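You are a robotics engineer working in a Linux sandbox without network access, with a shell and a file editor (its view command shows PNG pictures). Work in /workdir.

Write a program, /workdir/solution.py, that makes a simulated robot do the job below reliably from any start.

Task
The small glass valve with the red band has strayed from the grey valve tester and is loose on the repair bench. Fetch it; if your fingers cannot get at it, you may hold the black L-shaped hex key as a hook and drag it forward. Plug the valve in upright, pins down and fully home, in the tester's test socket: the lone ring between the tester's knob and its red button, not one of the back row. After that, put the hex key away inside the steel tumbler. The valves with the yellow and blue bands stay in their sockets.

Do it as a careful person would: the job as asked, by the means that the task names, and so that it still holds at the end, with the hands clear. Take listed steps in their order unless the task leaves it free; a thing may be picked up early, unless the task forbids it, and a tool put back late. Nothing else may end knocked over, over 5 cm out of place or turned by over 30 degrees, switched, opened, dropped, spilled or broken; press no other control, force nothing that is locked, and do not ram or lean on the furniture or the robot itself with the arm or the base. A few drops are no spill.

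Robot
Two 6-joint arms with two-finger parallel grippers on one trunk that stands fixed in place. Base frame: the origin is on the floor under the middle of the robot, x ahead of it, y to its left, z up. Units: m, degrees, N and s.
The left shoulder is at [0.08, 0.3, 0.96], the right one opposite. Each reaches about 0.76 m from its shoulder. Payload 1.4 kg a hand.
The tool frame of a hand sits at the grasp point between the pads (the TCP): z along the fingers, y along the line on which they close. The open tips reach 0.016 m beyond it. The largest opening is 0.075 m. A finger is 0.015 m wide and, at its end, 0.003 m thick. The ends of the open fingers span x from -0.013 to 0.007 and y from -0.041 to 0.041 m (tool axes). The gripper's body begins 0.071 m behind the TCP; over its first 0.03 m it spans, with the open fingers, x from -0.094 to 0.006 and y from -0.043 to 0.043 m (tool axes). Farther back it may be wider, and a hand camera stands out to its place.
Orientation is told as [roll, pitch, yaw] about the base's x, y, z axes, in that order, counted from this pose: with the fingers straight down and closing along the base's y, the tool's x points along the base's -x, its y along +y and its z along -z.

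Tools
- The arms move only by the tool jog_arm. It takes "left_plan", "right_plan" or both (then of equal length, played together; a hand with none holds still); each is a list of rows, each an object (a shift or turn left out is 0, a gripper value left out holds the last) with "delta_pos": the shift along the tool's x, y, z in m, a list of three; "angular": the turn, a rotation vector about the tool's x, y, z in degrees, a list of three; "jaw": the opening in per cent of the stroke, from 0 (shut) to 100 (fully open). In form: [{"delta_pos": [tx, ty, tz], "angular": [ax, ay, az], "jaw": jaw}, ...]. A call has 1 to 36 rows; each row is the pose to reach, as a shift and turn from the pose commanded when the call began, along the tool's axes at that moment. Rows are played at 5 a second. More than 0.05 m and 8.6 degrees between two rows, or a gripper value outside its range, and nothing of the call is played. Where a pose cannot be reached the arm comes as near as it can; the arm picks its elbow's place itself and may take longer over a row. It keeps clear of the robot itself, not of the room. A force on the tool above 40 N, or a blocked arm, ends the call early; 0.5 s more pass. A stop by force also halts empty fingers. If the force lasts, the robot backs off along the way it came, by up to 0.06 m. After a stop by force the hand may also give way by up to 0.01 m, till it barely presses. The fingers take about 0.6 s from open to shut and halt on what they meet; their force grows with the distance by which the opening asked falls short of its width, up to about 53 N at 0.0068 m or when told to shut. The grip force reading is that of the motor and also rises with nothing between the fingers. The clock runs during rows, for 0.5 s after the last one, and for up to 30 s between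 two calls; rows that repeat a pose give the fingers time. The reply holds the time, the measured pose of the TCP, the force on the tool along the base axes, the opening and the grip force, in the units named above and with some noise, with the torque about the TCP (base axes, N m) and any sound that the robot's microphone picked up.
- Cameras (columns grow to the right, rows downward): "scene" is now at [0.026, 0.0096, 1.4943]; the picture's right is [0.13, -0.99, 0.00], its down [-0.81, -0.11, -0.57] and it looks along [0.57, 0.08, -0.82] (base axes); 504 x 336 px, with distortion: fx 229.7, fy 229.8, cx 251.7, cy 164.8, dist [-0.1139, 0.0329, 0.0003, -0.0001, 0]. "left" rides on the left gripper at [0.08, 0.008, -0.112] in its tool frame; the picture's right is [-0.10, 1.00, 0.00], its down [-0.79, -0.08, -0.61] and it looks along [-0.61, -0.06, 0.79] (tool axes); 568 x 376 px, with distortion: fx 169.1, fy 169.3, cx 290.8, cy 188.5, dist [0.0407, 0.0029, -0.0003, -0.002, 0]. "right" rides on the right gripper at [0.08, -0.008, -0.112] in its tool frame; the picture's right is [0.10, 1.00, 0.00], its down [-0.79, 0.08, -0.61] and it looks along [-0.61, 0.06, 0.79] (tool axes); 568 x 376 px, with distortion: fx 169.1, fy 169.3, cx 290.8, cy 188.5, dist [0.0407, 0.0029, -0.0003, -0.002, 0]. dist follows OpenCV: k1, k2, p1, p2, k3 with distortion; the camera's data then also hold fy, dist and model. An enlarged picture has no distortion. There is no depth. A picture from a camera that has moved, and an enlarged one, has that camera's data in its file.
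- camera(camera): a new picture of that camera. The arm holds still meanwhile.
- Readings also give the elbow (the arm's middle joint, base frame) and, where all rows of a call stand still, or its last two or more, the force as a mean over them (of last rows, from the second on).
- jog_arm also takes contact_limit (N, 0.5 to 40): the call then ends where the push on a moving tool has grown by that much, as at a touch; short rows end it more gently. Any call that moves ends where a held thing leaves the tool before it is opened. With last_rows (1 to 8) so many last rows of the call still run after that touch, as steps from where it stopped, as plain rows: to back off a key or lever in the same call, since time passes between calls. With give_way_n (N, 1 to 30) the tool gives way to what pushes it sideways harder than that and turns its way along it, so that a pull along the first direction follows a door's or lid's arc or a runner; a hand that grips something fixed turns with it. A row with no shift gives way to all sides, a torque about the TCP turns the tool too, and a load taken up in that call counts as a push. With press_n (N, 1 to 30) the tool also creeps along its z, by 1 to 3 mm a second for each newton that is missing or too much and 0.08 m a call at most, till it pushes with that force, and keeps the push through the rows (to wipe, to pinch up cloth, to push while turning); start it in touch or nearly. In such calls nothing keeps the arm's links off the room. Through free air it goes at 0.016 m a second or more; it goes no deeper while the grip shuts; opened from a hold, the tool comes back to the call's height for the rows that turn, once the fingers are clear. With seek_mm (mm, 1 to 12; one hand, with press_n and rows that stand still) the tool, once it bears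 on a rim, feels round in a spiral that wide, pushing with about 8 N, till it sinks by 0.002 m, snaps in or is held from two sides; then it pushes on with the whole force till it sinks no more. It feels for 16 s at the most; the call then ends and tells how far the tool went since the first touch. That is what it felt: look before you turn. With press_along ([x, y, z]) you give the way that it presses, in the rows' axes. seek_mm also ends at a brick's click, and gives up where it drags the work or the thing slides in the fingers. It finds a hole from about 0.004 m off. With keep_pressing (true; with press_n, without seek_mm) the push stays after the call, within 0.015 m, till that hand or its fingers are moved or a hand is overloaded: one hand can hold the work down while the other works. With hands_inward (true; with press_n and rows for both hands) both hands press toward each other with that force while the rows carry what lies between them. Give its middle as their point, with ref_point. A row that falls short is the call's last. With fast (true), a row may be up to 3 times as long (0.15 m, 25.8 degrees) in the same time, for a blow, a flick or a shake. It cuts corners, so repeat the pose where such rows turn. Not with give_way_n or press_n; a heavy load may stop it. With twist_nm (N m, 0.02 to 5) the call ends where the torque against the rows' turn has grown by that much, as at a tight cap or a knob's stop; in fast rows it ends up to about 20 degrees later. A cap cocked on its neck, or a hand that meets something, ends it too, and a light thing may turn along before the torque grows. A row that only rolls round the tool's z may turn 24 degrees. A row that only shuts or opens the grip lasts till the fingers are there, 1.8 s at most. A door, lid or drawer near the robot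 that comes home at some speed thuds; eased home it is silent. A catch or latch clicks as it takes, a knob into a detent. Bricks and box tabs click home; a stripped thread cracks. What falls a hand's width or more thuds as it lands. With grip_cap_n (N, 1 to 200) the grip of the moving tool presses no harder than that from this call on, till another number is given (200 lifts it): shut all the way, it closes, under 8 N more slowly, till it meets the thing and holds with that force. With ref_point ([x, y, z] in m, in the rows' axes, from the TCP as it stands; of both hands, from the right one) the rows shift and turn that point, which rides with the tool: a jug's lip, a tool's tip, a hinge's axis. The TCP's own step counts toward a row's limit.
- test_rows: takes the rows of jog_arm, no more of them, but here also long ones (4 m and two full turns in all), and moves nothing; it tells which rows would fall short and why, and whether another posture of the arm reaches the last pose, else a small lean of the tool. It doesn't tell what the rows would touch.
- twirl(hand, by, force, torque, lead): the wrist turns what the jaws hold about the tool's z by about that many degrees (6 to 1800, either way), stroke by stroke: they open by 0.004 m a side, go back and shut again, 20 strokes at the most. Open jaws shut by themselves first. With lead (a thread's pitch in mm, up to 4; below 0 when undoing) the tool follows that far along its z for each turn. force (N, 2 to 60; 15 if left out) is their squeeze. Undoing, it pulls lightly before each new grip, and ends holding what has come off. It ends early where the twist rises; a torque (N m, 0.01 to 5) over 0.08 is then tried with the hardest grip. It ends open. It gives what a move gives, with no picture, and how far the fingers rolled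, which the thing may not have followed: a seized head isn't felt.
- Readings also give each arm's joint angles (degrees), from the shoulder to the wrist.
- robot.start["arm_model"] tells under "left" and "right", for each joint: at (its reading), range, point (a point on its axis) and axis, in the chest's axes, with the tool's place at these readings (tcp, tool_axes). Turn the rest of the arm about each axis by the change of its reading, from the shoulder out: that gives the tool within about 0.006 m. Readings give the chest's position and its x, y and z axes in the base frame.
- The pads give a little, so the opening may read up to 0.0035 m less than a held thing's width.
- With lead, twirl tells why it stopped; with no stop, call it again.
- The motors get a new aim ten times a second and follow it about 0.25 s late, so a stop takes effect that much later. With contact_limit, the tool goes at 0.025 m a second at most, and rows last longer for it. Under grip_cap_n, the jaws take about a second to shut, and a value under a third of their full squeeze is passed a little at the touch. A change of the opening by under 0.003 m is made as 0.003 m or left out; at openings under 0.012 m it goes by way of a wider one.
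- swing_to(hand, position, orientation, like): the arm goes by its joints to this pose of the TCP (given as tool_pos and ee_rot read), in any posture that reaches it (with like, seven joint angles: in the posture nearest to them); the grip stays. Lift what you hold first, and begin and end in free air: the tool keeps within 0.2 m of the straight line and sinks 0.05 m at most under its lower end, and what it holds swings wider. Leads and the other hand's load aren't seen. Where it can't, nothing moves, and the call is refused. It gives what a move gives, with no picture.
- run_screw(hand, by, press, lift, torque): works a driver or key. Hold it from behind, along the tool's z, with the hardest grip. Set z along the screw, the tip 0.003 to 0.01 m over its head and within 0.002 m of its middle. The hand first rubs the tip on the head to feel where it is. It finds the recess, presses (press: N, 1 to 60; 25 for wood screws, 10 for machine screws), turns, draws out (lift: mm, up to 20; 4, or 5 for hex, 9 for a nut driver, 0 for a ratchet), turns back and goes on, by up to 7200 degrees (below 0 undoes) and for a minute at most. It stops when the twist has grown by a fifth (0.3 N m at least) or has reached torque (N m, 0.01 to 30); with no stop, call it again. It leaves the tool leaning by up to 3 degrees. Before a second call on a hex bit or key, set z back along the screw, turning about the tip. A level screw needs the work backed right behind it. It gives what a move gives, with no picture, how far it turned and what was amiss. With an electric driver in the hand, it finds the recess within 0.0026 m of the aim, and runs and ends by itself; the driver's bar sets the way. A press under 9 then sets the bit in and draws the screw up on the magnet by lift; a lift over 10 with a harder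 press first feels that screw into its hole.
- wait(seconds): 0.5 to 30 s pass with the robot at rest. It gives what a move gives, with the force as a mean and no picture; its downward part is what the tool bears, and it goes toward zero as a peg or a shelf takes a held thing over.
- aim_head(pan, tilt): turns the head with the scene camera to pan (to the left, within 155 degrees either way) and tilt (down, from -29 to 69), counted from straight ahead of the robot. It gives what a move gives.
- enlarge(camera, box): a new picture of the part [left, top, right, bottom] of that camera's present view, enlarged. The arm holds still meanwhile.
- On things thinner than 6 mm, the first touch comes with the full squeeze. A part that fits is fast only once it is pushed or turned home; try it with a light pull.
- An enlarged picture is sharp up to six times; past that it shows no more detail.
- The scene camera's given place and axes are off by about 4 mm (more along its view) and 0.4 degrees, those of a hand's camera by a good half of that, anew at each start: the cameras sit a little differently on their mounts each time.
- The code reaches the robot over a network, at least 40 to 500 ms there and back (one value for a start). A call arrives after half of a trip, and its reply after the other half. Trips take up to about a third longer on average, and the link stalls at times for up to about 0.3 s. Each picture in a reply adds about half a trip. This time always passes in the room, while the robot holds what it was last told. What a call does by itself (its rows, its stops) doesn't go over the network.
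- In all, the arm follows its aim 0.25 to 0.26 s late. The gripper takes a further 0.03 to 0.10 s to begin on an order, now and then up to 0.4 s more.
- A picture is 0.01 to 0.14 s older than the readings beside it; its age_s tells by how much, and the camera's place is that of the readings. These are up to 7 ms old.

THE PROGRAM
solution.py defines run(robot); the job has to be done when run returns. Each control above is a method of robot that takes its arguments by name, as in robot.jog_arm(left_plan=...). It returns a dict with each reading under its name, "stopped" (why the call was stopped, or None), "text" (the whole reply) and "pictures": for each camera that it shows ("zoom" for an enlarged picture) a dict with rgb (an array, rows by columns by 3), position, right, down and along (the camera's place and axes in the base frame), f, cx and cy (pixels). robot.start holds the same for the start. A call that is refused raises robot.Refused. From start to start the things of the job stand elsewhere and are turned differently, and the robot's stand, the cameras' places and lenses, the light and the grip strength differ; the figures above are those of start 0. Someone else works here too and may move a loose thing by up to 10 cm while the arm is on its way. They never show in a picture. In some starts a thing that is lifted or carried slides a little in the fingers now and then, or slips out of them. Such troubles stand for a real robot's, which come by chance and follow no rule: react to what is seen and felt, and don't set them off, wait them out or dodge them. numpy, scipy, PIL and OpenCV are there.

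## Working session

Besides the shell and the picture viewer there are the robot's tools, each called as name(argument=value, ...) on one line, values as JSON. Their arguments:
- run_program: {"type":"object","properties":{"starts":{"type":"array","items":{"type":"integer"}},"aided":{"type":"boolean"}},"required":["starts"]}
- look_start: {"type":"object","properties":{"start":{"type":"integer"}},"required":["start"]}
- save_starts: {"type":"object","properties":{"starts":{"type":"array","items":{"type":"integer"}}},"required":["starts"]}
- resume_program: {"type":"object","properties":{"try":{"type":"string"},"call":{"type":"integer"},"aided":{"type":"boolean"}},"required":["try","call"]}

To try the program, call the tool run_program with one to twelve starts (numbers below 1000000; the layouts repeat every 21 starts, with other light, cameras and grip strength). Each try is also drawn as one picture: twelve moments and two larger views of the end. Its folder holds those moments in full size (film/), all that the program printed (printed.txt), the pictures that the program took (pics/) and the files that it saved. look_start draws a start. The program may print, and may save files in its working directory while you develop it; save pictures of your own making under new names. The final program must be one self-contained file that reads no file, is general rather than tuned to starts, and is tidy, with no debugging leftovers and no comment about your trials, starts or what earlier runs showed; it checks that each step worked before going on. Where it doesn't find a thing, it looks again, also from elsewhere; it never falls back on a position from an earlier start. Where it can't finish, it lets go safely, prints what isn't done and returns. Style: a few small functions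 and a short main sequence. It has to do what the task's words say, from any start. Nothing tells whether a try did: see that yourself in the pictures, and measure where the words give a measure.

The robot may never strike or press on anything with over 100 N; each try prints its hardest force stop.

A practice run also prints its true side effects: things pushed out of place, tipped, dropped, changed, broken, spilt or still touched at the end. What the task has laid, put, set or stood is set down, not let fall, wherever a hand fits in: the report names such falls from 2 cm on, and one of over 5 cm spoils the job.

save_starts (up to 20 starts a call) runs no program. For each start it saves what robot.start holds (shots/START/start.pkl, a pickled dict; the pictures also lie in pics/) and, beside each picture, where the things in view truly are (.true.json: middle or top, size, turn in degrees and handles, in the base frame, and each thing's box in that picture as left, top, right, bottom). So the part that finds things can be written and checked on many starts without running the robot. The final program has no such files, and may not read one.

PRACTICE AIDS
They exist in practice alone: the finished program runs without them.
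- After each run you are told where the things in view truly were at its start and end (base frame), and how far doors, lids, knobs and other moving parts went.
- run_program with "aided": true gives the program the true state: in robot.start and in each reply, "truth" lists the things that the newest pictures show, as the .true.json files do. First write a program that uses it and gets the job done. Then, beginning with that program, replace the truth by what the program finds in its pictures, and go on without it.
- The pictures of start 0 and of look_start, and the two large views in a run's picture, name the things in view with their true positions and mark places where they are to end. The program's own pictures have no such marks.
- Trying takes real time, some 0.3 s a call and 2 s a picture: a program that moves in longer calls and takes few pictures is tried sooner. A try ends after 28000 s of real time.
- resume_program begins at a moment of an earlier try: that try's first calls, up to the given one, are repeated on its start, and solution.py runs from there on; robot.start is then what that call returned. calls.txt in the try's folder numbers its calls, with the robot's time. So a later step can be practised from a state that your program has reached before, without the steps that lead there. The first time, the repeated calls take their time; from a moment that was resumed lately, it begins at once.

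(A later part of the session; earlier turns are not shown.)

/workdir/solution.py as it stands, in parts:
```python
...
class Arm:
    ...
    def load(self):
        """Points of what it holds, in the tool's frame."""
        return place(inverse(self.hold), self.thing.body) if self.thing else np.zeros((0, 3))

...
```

run_program(starts=[116,124,125,107,109,111,121,122,123,119], aided=true)

```text
start 116: the program ran to its end; ended at 695 s after 315 calls; force stops 0; side effects: none; picture: runs/031_start116/film.png
truly, at the start (base frame, m): banded valve middle [0.7, 0.12, 0.853], turned 0.0 degrees; valve tester test socket middle [0.626, -0.14, 0.892], turned -90.0 degrees; hex key middle [0.502, 0.075, 0.822], turned 68.0 degrees; steel tumbler middle [0.527, -0.252, 0.864], turned 139.0 degrees; small parts drawer middle [0.636, 0.3, 0.716], slid to 0.0 (shut 0.0, open 0.3); string drawer middle [0.636, -0.2, 0.716], slid to 0.0 (shut 0.0, open 0.3); pickup winder crank middle [0.548, -0.57, 0.895], turned to 0.0 degrees (shut 0.0, open 360.0); iron cord middle [0.667, 0.472, 0.826]; turns counter reset button middle [0.608, -0.54, 0.944], slid to -0.0 (shut 0.0, open 0.003); heater voltage knob middle [0.626, -0.045, 0.899], turned to 0.0 degrees (shut 0.0, open 120.0); soldering iron middle [0.781, 0.33, 0.863], turned -90.0 degrees; soldering iron stand middle [0.756, 0.33, 0.846], turned -90.0 degrees; solder reel middle [0.766, 0.22, 0.834], turned 0.0 degrees; banded valve middle [0.741, -0.12, 0.918], turned -90.0 degrees; banded valve middle [0.741, -0.07, 0.918], turned -90.0 degrees
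truly, at the end (base frame, m): banded valve middle [0.627, -0.14, 0.918], turned -19.0 degrees; valve tester test socket middle [0.626, -0.14, 0.892], turned -90.0 degrees; hex key middle [0.534, -0.247, 0.869], turned -174.0 degrees; steel tumbler middle [0.526, -0.25, 0.864], turned 140.0 degrees; pickup winder crank middle [0.548, -0.57, 0.895], turned to 0.0 degrees (shut 0.0, open 360.0)
truly, parts that move: small parts drawer slides from 0 (shut) to 300 (open) mm: 0 at the start, 0 to 0 on the way, 0 at the end; string drawer slides from 0 (shut) to 300 (open) mm: 0 at the start, 0 to 0 on the way, 0 at the end; pickup winder crank turns from 0 (shut) to 360 (open) degrees: 0 at the start, 0 to 0 on the way, 0 at the end; turns counter reset button slides from 0 (shut) to 3 (open) mm: -0 at the start, -0 to -0 on the way, -0 at the end; heater voltage knob turns from 0 (shut) to 120 (open) degrees: 0 at the start, 0 to 0 on the way, 0 at the end; supply voltage knob turns from 0 (shut) to 210 (open) degrees: 0 at the start, 0 to 0 on the way, 0 at the end; extractor power switch turns from -7 (shut) to 7 (open) degrees: -7 at the start, -7 to -7 on the way, -7 at the end; extractor fan turns from 0 (shut) to 360 (open) degrees: -0 at the start, -0 to -0 on the way, -0 at the end
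A try went wrong: the left hand has no room there with the valve.
A try went wrong: the right arm stopped: stopped in row 5 (right hand): the held thing left the tool; the commanded pose is now the measured one.
A try went wrong: the left arm stopped: stopped in row 5 (left hand): the held thing left the tool; the commanded pose is now the measured one.
A try went wrong: the left arm stopped: stopped in row 4 (left hand): the held thing left the tool; the commanded pose is now the measured one.
A try went wrong: the key is not in the fingers.

start 124: the program ran to its end; ended at 276 s after 137 calls; force stops 0; side effects: none; picture: runs/031_start124/film.png
truly, at the start (base frame, m): banded valve middle [0.7, 0.12, 0.853], turned 0.0 degrees; valve tester test socket middle [0.626, -0.14, 0.892], turned -90.0 degrees; hex key middle [0.544, 0.091, 0.822], turned 34.0 degrees; steel tumbler middle [0.526, -0.263, 0.864], turned 15.0 degrees; shorts test button middle [0.621, -0.285, 0.894], slid to -0.0 (shut 0.0, open 0.003); valve tester power switch middle [0.626, -0.34, 0.896], turned to -7.0 degrees (shut -7.0, open 7.0); emission test button middle [0.621, -0.23, 0.894], slid to -0.0 (shut 0.0, open 0.003); small parts drawer middle [0.636, 0.3, 0.716], slid to 0.0 (shut 0.0, open 0.3); pickup winder crank middle [0.548, -0.57, 0.895], turned to 0.0 degrees (shut 0.0, open 360.0); string drawer middle [0.636, -0.2, 0.716], slid to 0.0 (shut 0.0, open 0.3); iron cord middle [0.667, 0.472, 0.826]; turns counter reset button middle [0.608, -0.54, 0.944], slid to -0.0 (shut 0.0, open 0.003); heater voltage knob middle [0.626, -0.045, 0.899], turned to 0.0 degrees (shut 0.0, open 120.0); soldering iron middle [0.781, 0.33, 0.863], turned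 -90.0 degrees; soldering iron stand middle [0.756, 0.33, 0.846], turned -90.0 degrees; solder reel middle [0.766, 0.22, 0.834], turned 0.0 degrees
truly, at the end (base frame, m): banded valve middle [0.627, -0.14, 0.918], turned -25.0 degrees; valve tester test socket middle [0.626, -0.14, 0.892], turned -90.0 degrees; hex key middle [0.534, -0.271, 0.869], turned 131.0 degrees; steel tumbler middle [0.526, -0.263, 0.864], turned 15.0 degrees; pickup winder crank middle [0.548, -0.57, 0.895], turned to 0.0 degrees (shut 0.0, open 360.0); turns counter reset button middle [0.608, -0.54, 0.944], slid to -0.0 (shut 0.0, open 0.003); crimping lever middle [0.599, -0.75, 1.007], turned to -50.0 degrees (shut -50.0, open 3.0)
truly, parts that move: shorts test button slides from 0 (shut) to 3 (open) mm: -0 at the start, -0 to -0 on the way, -0 at the end; valve tester power switch turns from -7 (shut) to 7 (open) degrees: -7 at the start, -7 to -7 on the way, -7 at the end; emission test button slides from 0 (shut) to 3 (open) mm: -0 at the start, -0 to -0 on the way, -0 at the end; small parts drawer slides from 0 (shut) to 300 (open) mm: 0 at the start, 0 to 0 on the way, 0 at the end; pickup winder crank turns from 0 (shut) to 360 (open) degrees: 0 at the start, 0 to 0 on the way, 0 at the end; string drawer slides from 0 (shut) to 300 (open) mm: 0 at the start, 0 to 0 on the way, 0 at the end; turns counter reset button slides from 0 (shut) to 3 (open) mm: -0 at the start, -0 to -0 on the way, -0 at the end; heater voltage knob turns from 0 (shut) to 120 (open) degrees: 0 at the start, 0 to 0 on the way, 0 at the end
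A try went wrong: the left hand has no room there with the valve.

start 125: the program ran to its end; ended at 183 s after 102 calls; force stops 0; side effects: none; picture: runs/031_start125/film.png
truly, at the start (base frame, m): banded valve middle [0.7, 0.32, 0.853], turned 0.0 degrees; valve tester test socket middle [0.626, 0.06, 0.892], turned -90.0 degrees; hex key middle [0.522, 0.169, 0.822], turned 42.0 degrees; steel tumbler middle [0.519, -0.123, 0.864], turned 114.0 degrees; heater voltage knob middle [0.626, 0.155, 0.899], turned to 0.0 degrees (shut 0.0, open 120.0); valve tester power switch middle [0.626, -0.14, 0.896], turned to -7.0 degrees (shut -7.0, open 7.0); shorts test button middle [0.621, -0.085, 0.894], slid to -0.0 (shut 0.0, open 0.003); pickup bobbin middle [0.716, -0.34, 0.895], turned to 0.0 degrees (shut 0.0, open 360.0); crimping lever middle [0.599, -0.55, 1.007], turned to -50.0 degrees (shut -50.0, open 3.0); emission test button middle [0.621, -0.03, 0.894], slid to -0.0 (shut 0.0, open 0.003); small parts drawer middle [0.636, 0.5, 0.716], slid to 0.0 (shut 0.0, open 0.3); banded valve middle [0.741, 0.13, 0.918], turned -90.0 degrees; solder reel middle [0.766, 0.42, 0.834], turned 0.0 degrees; waxing sponge middle [0.536, -0.67, 0.836]; banded valve middle [0.741, 0.08, 0.918], turned -90.0 degrees; soldering iron middle [0.781, 0.53, 0.863], turned -90.0 degrees
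truly, at the end (base frame, m): banded valve middle [0.626, 0.06, 0.918], turned -24.0 degrees; valve tester test socket middle [0.626, 0.06, 0.892], turned -90.0 degrees; hex key middle [0.526, -0.133, 0.869], turned 132.0 degrees; steel tumbler middle [0.519, -0.123, 0.864], turned 114.0 degrees; crimping lever middle [0.599, -0.55, 1.007], turned to -50.0 degrees (shut -50.0, open 3.0); waxing sponge middle [0.536, -0.67, 0.836]; pickup winder crank middle [0.548, -0.37, 0.895], turned to 0.0 degrees (shut 0.0, open 360.0)
truly, parts that move: heater voltage knob turns from 0 (shut) to 120 (open) degrees: 0 at the start, 0 to 0 on the way, 0 at the end; valve tester power switch turns from -7 (shut) to 7 (open) degrees: -7 at the start, -7 to -7 on the way, -7 at the end; shorts test button slides from 0 (shut) to 3 (open) mm: -0 at the start, -0 to -0 on the way, -0 at the end; pickup bobbin turns from 0 (shut) to 360 (open) degrees: 0 at the start, 0 to 0 on the way, 0 at the end; crimping lever turns from -50 (shut) to 3 (open) degrees: -50 at the start, -50 to -50 on the way, -50 at the end; emission test button slides from 0 (shut) to 3 (open) mm: -0 at the start, -0 to -0 on the way, -0 at the end; small parts drawer slides from 0 (shut) to 300 (open) mm: 0 at the start, 0 to 0 on the way, 0 at the end; string drawer slides from 0 (shut) to 300 (open) mm: 0 at the start, 0 to 0 on the way, 0 at the end

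start 107: the program ran to its end; ended at 425 s after 252 calls; force stops 0; side effects: none; picture: runs/031_start107/film.png
truly, at the start (base frame, m): banded valve middle [0.304, 0.686, 0.853], turned 45.0 degrees; valve tester test socket middle [0.436, 0.45, 0.892], turned -45.0 degrees; hex key middle [0.209, 0.53, 0.822], turned -71.0 degrees; steel tumbler middle [0.598, 0.222, 0.865], turned -75.0 degrees; small parts drawer middle [0.132, 0.768, 0.716], slid to 0.0 (shut 0.0, open 0.3); soldering iron middle [0.213, 0.892, 0.863], turned -45.0 degrees; solder reel middle [0.28, 0.803, 0.834], turned 45.0 degrees; soldering iron stand middle [0.195, 0.874, 0.846], turned -45.0 degrees; iron cord middle [0.032, 0.912, 0.826]; heater voltage knob middle [0.368, 0.517, 0.899], turned to 0.0 degrees (shut 0.0, open 120.0); banded valve middle [0.467, 0.581, 0.918], turned -45.0 degrees; extractor power switch middle [0.441, 0.787, 0.861], turned to -7.0 degrees (shut -7.0, open 7.0); fume extractor middle [0.436, 0.846, 0.917], turned -45.0 degrees; extractor fan middle [0.441, 0.851, 0.935], turned to -0.0 degrees (shut 0.0, open 360.0); banded valve middle [0.503, 0.545, 0.918], turned -45.0 degrees
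truly, at the end (base frame, m): banded valve middle [0.436, 0.45, 0.918], turned 5.0 degrees; valve tester test socket middle [0.436, 0.45, 0.892], turned -45.0 degrees; hex key middle [0.172, 0.548, 0.822], turned 52.0 degrees; steel tumbler middle [0.598, 0.222, 0.865], turned -75.0 degrees; soldering iron middle [0.213, 0.892, 0.863], turned -45.0 degrees; heater voltage knob middle [0.368, 0.517, 0.899], turned to 0.0 degrees (shut 0.0, open 120.0); iron cord middle [0.032, 0.912, 0.826]; solder reel middle [0.28, 0.803, 0.834], turned 45.0 degrees; soldering iron stand middle [0.195, 0.874, 0.846], turned -45.0 degrees; small parts drawer middle [0.132, 0.768, 0.716], slid to 0.0 (shut 0.0, open 0.3)
truly, parts that move: small parts drawer slides from 0 (shut) to 300 (open) mm: 0 at the start, 0 to 0 on the way, 0 at the end; heater voltage knob turns from 0 (shut) to 120 (open) degrees: 0 at the start, 0 to 0 on the way, 0 at the end; extractor power switch turns from -7 (shut) to 7 (open) degrees: -7 at the start, -7 to -7 on the way, -7 at the end; extractor fan turns from 0 (shut) to 360 (open) degrees: -0 at the start, -0 to -0 on the way, -0 at the end; emission test button slides from 0 (shut) to 3 (open) mm: -0 at the start, -0 to -0 on the way, -0 at the end; shorts test button slides from 0 (shut) to 3 (open) mm: -0 at the start, -0 to -0 on the way, -0 at the end; valve tester power switch turns from -7 (shut) to 7 (open) degrees: -7 at the start, -7 to -7 on the way, -7 at the end; supply voltage knob turns from 0 (shut) to 210 (open) degrees: 0 at the start, 0 to 0 on the way, 0 at the end
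A try went wrong: the key is not in the fingers.
A try went wrong: the left arm stopped: stopped in row 6 (left hand): the held thing left the tool; the commanded pose is now the measured one.
A try went wrong: the key is nowhere to be seen.
A try went wrong: the key is nowhere to be seen.
A try went wrong: the key is nowhere to be seen.
A try went wrong: the key is nowhere to be seen.
Not done: putting the key away, as every try went wrong.

start 109: the program ran to its end; ended at 184 s after 106 calls; force stops 0; side effects: none; picture: runs/031_start109/film.png
truly, at the start (base frame, m): banded valve middle [0.269, 0.792, 0.853], turned 45.0 degrees; hex key middle [0.141, 0.653, 0.822], turned 123.0 degrees; steel tumbler middle [0.553, 0.294, 0.864], turned 57.0 degrees; shorts test button middle [0.499, 0.45, 0.894], slid to -0.0 (shut 0.0, open 0.003); emission test button middle [0.46, 0.489, 0.894], slid to -0.0 (shut 0.0, open 0.003); pickup winder crank middle [0.649, 0.196, 0.895], turned to 0.0 degrees (shut 0.0, open 360.0); string drawer middle [0.45, 0.521, 0.716], slid to 0.0 (shut 0.0, open 0.3); emission meter needle middle [0.531, 0.563, 0.894], turned to -0.0 degrees (shut 0.0, open 80.0)
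truly, at the end (base frame, m): banded valve middle [0.4, 0.556, 0.918], turned 12.0 degrees; hex key middle [0.563, 0.299, 0.87], turned 175.0 degrees; steel tumbler middle [0.553, 0.294, 0.864], turned 57.0 degrees; heater voltage knob middle [0.333, 0.623, 0.899], turned to 0.0 degrees (shut 0.0, open 120.0)
truly, parts that move: shorts test button slides from 0 (shut) to 3 (open) mm: -0 at the start, -0 to -0 on the way, -0 at the end; emission test button slides from 0 (shut) to 3 (open) mm: -0 at the start, -0 to -0 on the way, -0 at the end; pickup winder crank turns from 0 (shut) to 360 (open) degrees: 0 at the start, 0 to 0 on the way, 0 at the end; string drawer slides from 0 (shut) to 300 (open) mm: 0 at the start, 0 to 0 on the way, 0 at the end; emission meter needle turns from 0 (shut) to 80 (open) degrees: -0 at the start, -0 to -0 on the way, -0 at the end; crimping lever turns from -50 (shut) to 3 (open) degrees: -50 at the start, -50 to -50 on the way, -50 at the end; dummy load switch turns from -7 (shut) to 7 (open) degrees: -7 at the start, -7 to -7 on the way, -7 at the end; heater voltage knob turns from 0 (shut) to 120 (open) degrees: 0 at the start, 0 to 0 on the way, 0 at the end

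start 111: the program ran to its end; ended at 174 s after 107 calls; force stops 0; side effects: none; picture: runs/031_start111/film.png
truly, at the start (base frame, m): banded valve middle [0.304, 0.757, 0.853], turned 45.0 degrees; valve tester test socket middle [0.436, 0.52, 0.892], turned -45.0 degrees; hex key middle [0.176, 0.658, 0.822], turned -25.0 degrees; steel tumbler middle [0.45, 0.346, 0.864], turned -103.0 degrees; small parts drawer middle [0.132, 0.839, 0.716], slid to 0.0 (shut 0.0, open 0.3); heater voltage knob middle [0.368, 0.588, 0.899], turned to 0.0 degrees (shut 0.0, open 120.0); solder reel middle [0.28, 0.874, 0.834], turned 45.0 degrees; soldering iron middle [0.213, 0.962, 0.863], turned -45.0 degrees; soldering iron stand middle [0.195, 0.945, 0.846], turned -45.0 degrees; iron cord middle [0.032, 0.982, 0.826]; banded valve middle [0.467, 0.651, 0.918], turned -45.0 degrees; extractor power switch middle [0.441, 0.858, 0.861], turned to -7.0 degrees (shut -7.0, open 7.0); banded valve middle [0.503, 0.616, 0.918], turned -45.0 degrees; emission test button middle [0.496, 0.453, 0.894], slid to -0.0 (shut 0.0, open 0.003)
truly, at the end (base frame, m): banded valve middle [0.436, 0.521, 0.918], turned 5.0 degrees; hex key middle [0.459, 0.347, 0.868], turned -179.0 degrees; steel tumbler middle [0.45, 0.346, 0.864], turned -103.0 degrees
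truly, parts that move: small parts drawer slides from 0 (shut) to 300 (open) mm: 0 at the start, 0 to 0 on the way, 0 at the end; heater voltage knob turns from 0 (shut) to 120 (open) degrees: 0 at the start, 0 to 0 on the way, 0 at the end; extractor power switch turns from -7 (shut) to 7 (open) degrees: -7 at the start, -7 to -7 on the way, -7 at the end; emission test button slides from 0 (shut) to 3 (open) mm: -0 at the start, -0 to -0 on the way, -0 at the end; extractor fan turns from 0 (shut) to 360 (open) degrees: -0 at the start, -0 to -0 on the way, -0 at the end; shorts test button slides from 0 (shut) to 3 (open) mm: -0 at the start, -0 to -0 on the way, -0 at the end; valve tester power switch turns from -7 (shut) to 7 (open) degrees: -7 at the start, -7 to -7 on the way, -7 at the end; string drawer slides from 0 (shut) to 300 (open) mm: 0 at the start, 0 to 0 on the way, 0 at the end

start 121: the program ran to its end; ended at 378 s after 181 calls; force stops 0; side effects: none; picture: runs/031_start121/film.png
truly, at the start (base frame, m): banded valve middle [0.7, 0.22, 0.853], turned 0.0 degrees; valve tester test socket middle [0.626, -0.04, 0.892], turned -90.0 degrees; hex key middle [0.549, 0.299, 0.822], turned -119.0 degrees; steel tumbler middle [0.53, -0.089, 0.864], turned 135.0 degrees; pickup winder crank middle [0.548, -0.47, 0.895], turned to 0.0 degrees (shut 0.0, open 360.0); valve tester power switch middle [0.626, -0.24, 0.896], turned to -7.0 degrees (shut -7.0, open 7.0); shorts test button middle [0.621, -0.185, 0.894], slid to -0.0 (shut 0.0, open 0.003); turns counter reset button middle [0.608, -0.44, 0.944], slid to -0.0 (shut 0.0, open 0.003); emission test button middle [0.621, -0.13, 0.894], slid to -0.0 (shut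 0.0, open 0.003); small parts drawer middle [0.636, 0.4, 0.716], slid to 0.0 (shut 0.0, open 0.3); heater voltage knob middle [0.626, 0.055, 0.899], turned to 0.0 degrees (shut 0.0, open 120.0); pickup bobbin middle [0.716, -0.44, 0.895], turned to 0.0 degrees (shut 0.0, open 360.0); string drawer middle [0.636, -0.1, 0.716], slid to 0.0 (shut 0.0, open 0.3); soldering iron middle [0.781, 0.43, 0.863], turned -90.0 degrees; solder reel middle [0.766, 0.32, 0.834], turned 0.0 degrees; soldering iron stand middle [0.756, 0.43, 0.846], turned -90.0 degrees
truly, at the end (base frame, m): banded valve middle [0.627, -0.04, 0.918], turned -23.0 degrees; valve tester test socket middle [0.626, -0.04, 0.892], turned -90.0 degrees; hex key middle [0.535, -0.098, 0.868], turned 129.0 degrees; steel tumbler middle [0.53, -0.089, 0.864], turned 135.0 degrees; pickup winder crank middle [0.548, -0.47, 0.895], turned to 0.0 degrees (shut 0.0, open 360.0); turns counter reset button middle [0.608, -0.44, 0.944], slid to -0.0 (shut 0.0, open 0.003); crimping lever middle [0.599, -0.65, 1.007], turned to -50.0 degrees (shut -50.0, open 3.0); waxing sponge middle [0.536, -0.77, 0.836]; valve tester power switch middle [0.626, -0.24, 0.896], turned to -7.0 degrees (shut -7.0, open 7.0)
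truly, parts that move: pickup winder crank turns from 0 (shut) to 360 (open) degrees: 0 at the start, 0 to 0 on the way, 0 at the end; valve tester power switch turns from -7 (shut) to 7 (open) degrees: -7 at the start, -7 to -7 on the way, -7 at the end; shorts test button slides from 0 (shut) to 3 (open) mm: -0 at the start, -0 to -0 on the way, -0 at the end; turns counter reset button slides from 0 (shut) to 3 (open) mm: -0 at the start, -0 to -0 on the way, -0 at the end; emission test button slides from 0 (shut) to 3 (open) mm: -0 at the start, -0 to -0 on the way, -0 at the end; small parts drawer slides from 0 (shut) to 300 (open) mm: 0 at the start, 0 to 0 on the way, 0 at the end; heater voltage knob turns from 0 (shut) to 120 (open) degrees: 0 at the start, 0 to 0 on the way, 0 at the end; pickup bobbin turns from 0 (shut) to 360 (open) degrees: 0 at the start, 0 to 0 on the way, 0 at the end
A try went wrong: the key is not in the fingers.
A try went wrong: the left arm stopped: stopped in row 4 (left hand): the held thing left the tool; the commanded pose is now the measured one.

start 122: the program ran to its end; ended at 231 s after 117 calls; force stops 0; side effects: none; picture: runs/031_start122/film.png
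truly, at the start (base frame, m): banded valve middle [0.7, 0.27, 0.853], turned 0.0 degrees; valve tester test socket middle [0.626, 0.01, 0.892], turned -90.0 degrees; hex key middle [0.516, 0.303, 0.822], turned -25.0 degrees; steel tumbler middle [0.526, -0.132, 0.864], turned -33.0 degrees; pickup winder crank middle [0.548, -0.42, 0.895], turned to 0.0 degrees (shut 0.0, open 360.0); turns counter reset button middle [0.608, -0.39, 0.944], slid to -0.0 (shut 0.0, open 0.003); valve tester power switch middle [0.626, -0.19, 0.896], turned to -7.0 degrees (shut -7.0, open 7.0); shorts test button middle [0.621, -0.135, 0.894], slid to -0.0 (shut 0.0, open 0.003); heater voltage knob middle [0.626, 0.105, 0.899], turned to 0.0 degrees (shut 0.0, open 120.0); emission test button middle [0.621, -0.08, 0.894], slid to -0.0 (shut 0.0, open 0.003); small parts drawer middle [0.636, 0.45, 0.716], slid to 0.0 (shut 0.0, open 0.3); crimping lever middle [0.599, -0.6, 1.007], turned to -50.0 degrees (shut -50.0, open 3.0); solder reel middle [0.766, 0.37, 0.834], turned 0.0 degrees; string drawer middle [0.636, -0.05, 0.716], slid to 0.0 (shut 0.0, open 0.3); soldering iron middle [0.781, 0.48, 0.863], turned -90.0 degrees; soldering iron stand middle [0.756, 0.48, 0.846], turned -90.0 degrees
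truly, at the end (base frame, m): banded valve middle [0.626, 0.01, 0.918], turned -24.0 degrees; hex key middle [0.532, -0.143, 0.869], turned 124.0 degrees; steel tumbler middle [0.525, -0.132, 0.864], turned -33.0 degrees; pickup winder crank middle [0.548, -0.42, 0.895], turned to 0.0 degrees (shut 0.0, open 360.0); crimping lever middle [0.599, -0.6, 1.007], turned to -50.0 degrees (shut -50.0, open 3.0); turns counter reset button middle [0.608, -0.39, 0.944], slid to -0.0 (shut 0.0, open 0.003); waxing sponge middle [0.536, -0.72, 0.836]
truly, parts that move: pickup winder crank turns from 0 (shut) to 360 (open) degrees: 0 at the start, 0 to 0 on the way, 0 at the end; turns counter reset button slides from 0 (shut) to 3 (open) mm: -0 at the start, -0 to -0 on the way, -0 at the end; valve tester power switch turns from -7 (shut) to 7 (open) degrees: -7 at the start, -7 to -7 on the way, -7 at the end; shorts test button slides from 0 (shut) to 3 (open) mm: -0 at the start, -0 to -0 on the way, -0 at the end; heater voltage knob turns from 0 (shut) to 120 (open) degrees: 0 at the start, 0 to 0 on the way, 0 at the end; emission test button slides from 0 (shut) to 3 (open) mm: -0 at the start, -0 to -0 on the way, -0 at the end; small parts drawer slides from 0 (shut) to 300 (open) mm: 0 at the start, 0 to 0 on the way, 0 at the end; crimping lever turns from -50 (shut) to 3 (open) degrees: -50 at the start, -50 to -50 on the way, -50 at the end

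start 123: the program ran to its end; ended at 407 s after 199 calls; force stops 1, the hardest at 40 N; side effects: none; picture: runs/031_start123/film.png
truly, at the start (base frame, m): banded valve middle [0.7, 0.32, 0.853], turned 0.0 degrees; valve tester test socket middle [0.626, 0.06, 0.892], turned -90.0 degrees; hex key middle [0.574, 0.285, 0.822], turned -85.0 degrees; steel tumbler middle [0.532, -0.184, 0.864], turned 77.0 degrees; heater voltage knob middle [0.626, 0.155, 0.899], turned to 0.0 degrees (shut 0.0, open 120.0); valve tester power switch middle [0.626, -0.14, 0.896], turned to -7.0 degrees (shut -7.0, open 7.0); shorts test button middle [0.621, -0.085, 0.894], slid to -0.0 (shut 0.0, open 0.003); pickup bobbin middle [0.716, -0.34, 0.895], turned to 0.0 degrees (shut 0.0, open 360.0); crimping lever middle [0.599, -0.55, 1.007], turned to -50.0 degrees (shut -50.0, open 3.0); emission test button middle [0.621, -0.03, 0.894], slid to -0.0 (shut 0.0, open 0.003); small parts drawer middle [0.636, 0.5, 0.716], slid to 0.0 (shut 0.0, open 0.3); banded valve middle [0.741, 0.13, 0.918], turned -90.0 degrees; waxing sponge middle [0.536, -0.67, 0.836]; banded valve middle [0.741, 0.08, 0.918], turned -90.0 degrees; soldering iron middle [0.781, 0.53, 0.863], turned -90.0 degrees; string drawer middle [0.636, 0.0, 0.716], slid to 0.0 (shut 0.0, open 0.3)
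truly, at the end (base frame, m): banded valve middle [0.626, 0.06, 0.918], turned -24.0 degrees; hex key middle [0.599, 0.313, 0.822], turned -85.0 degrees; steel tumbler middle [0.532, -0.184, 0.864], turned 77.0 degrees; crimping lever middle [0.599, -0.55, 1.007], turned to -50.0 degrees (shut -50.0, open 3.0); waxing sponge middle [0.536, -0.67, 0.836]; pickup winder crank middle [0.548, -0.37, 0.895], turned to 0.0 degrees (shut 0.0, open 360.0)
truly, parts that move: heater voltage knob turns from 0 (shut) to 120 (open) degrees: 0 at the start, 0 to 0 on the way, 0 at the end; valve tester power switch turns from -7 (shut) to 7 (open) degrees: -7 at the start, -7 to -7 on the way, -7 at the end; shorts test button slides from 0 (shut) to 3 (open) mm: -0 at the start, -0 to -0 on the way, -0 at the end; pickup bobbin turns from 0 (shut) to 360 (open) degrees: 0 at the start, 0 to 0 on the way, 0 at the end; crimping lever turns from -50 (shut) to 3 (open) degrees: -50 at the start, -50 to -50 on the way, -50 at the end; emission test button slides from 0 (shut) to 3 (open) mm: -0 at the start, -0 to -0 on the way, -0 at the end; small parts drawer slides from 0 (shut) to 300 (open) mm: 0 at the start, 0 to 0 on the way, 0 at the end; string drawer slides from 0 (shut) to 300 (open) mm: 0 at the start, 0 to 0 on the way, 0 at the end
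A try went wrong: the left arm stopped: stopped in row 4 (left hand): the held thing left the tool; the commanded pose is now the measured one.
A try went wrong: the key is not in the fingers.
A try went wrong: the key is not in the fingers.
A try went wrong: the key is not in the fingers.
A try went wrong: the left arm stopped: stopped in row 25 (left hand): the force on the tool passed its limit at 40 N (the readings are from after the stop); the commanded pose is now the measured one.
A try went wrong: the key is not in the fingers.
Not done: putting the key away, as every try went wrong.

start 119: the program ran to its end; ended at 206 s after 98 calls; force stops 0; side effects: none; picture: runs/031_start119/film.png
truly, at the start (base frame, m): banded valve middle [0.7, 0.32, 0.853], turned 0.0 degrees; valve tester test socket middle [0.626, 0.06, 0.892], turned -90.0 degrees; steel tumbler middle [0.53, -0.083, 0.864], turned -124.0 degrees; heater voltage knob middle [0.626, 0.155, 0.899], turned to 0.0 degrees (shut 0.0, open 120.0); valve tester power switch middle [0.626, -0.14, 0.896], turned to -7.0 degrees (shut -7.0, open 7.0); shorts test button middle [0.621, -0.085, 0.894], slid to -0.0 (shut 0.0, open 0.003); pickup bobbin middle [0.716, -0.34, 0.895], turned to 0.0 degrees (shut 0.0, open 360.0); crimping lever middle [0.599, -0.55, 1.007], turned to -50.0 degrees (shut -50.0, open 3.0); emission test button middle [0.621, -0.03, 0.894], slid to -0.0 (shut 0.0, open 0.003); small parts drawer middle [0.636, 0.5, 0.716], slid to 0.0 (shut 0.0, open 0.3); banded valve middle [0.741, 0.13, 0.918], turned -90.0 degrees; waxing sponge middle [0.536, -0.67, 0.836]; banded valve middle [0.741, 0.08, 0.918], turned -90.0 degrees; soldering iron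 middle [0.781, 0.53, 0.863], turned -90.0 degrees; string drawer middle [0.636, 0.0, 0.716], slid to 0.0 (shut 0.0, open 0.3); soldering iron stand middle [0.756, 0.53, 0.846], turned -90.0 degrees
truly, at the end (base frame, m): banded valve middle [0.626, 0.06, 0.918], turned -25.0 degrees; hex key middle [0.537, -0.091, 0.868], turned 137.0 degrees; steel tumbler middle [0.53, -0.083, 0.864], turned -124.0 degrees; crimping lever middle [0.599, -0.55, 1.007], turned to -50.0 degrees (shut -50.0, open 3.0); pickup winder crank middle [0.548, -0.37, 0.895], turned to 0.0 degrees (shut 0.0, open 360.0); turns counter reset button middle [0.608, -0.34, 0.944], slid to -0.0 (shut 0.0, open 0.003); waxing sponge middle [0.536, -0.67, 0.836]
truly, parts that move: heater voltage knob turns from 0 (shut) to 120 (open) degrees: 0 at the start, 0 to 0 on the way, 0 at the end; valve tester power switch turns from -7 (shut) to 7 (open) degrees: -7 at the start, -7 to -7 on the way, -7 at the end; shorts test button slides from 0 (shut) to 3 (open) mm: -0 at the start, -0 to -0 on the way, -0 at the end; pickup bobbin turns from 0 (shut) to 360 (open) degrees: 0 at the start, 0 to 0 on the way, 0 at the end; crimping lever turns from -50 (shut) to 3 (open) degrees: -50 at the start, -50 to -50 on the way, -50 at the end; emission test button slides from 0 (shut) to 3 (open) mm: -0 at the start, -0 to -0 on the way, -0 at the end; small parts drawer slides from 0 (shut) to 300 (open) mm: 0 at the start, 0 to 0 on the way, 0 at the end; string drawer slides from 0 (shut) to 300 (open) mm: 0 at the start, 0 to 0 on the way, 0 at the end
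```

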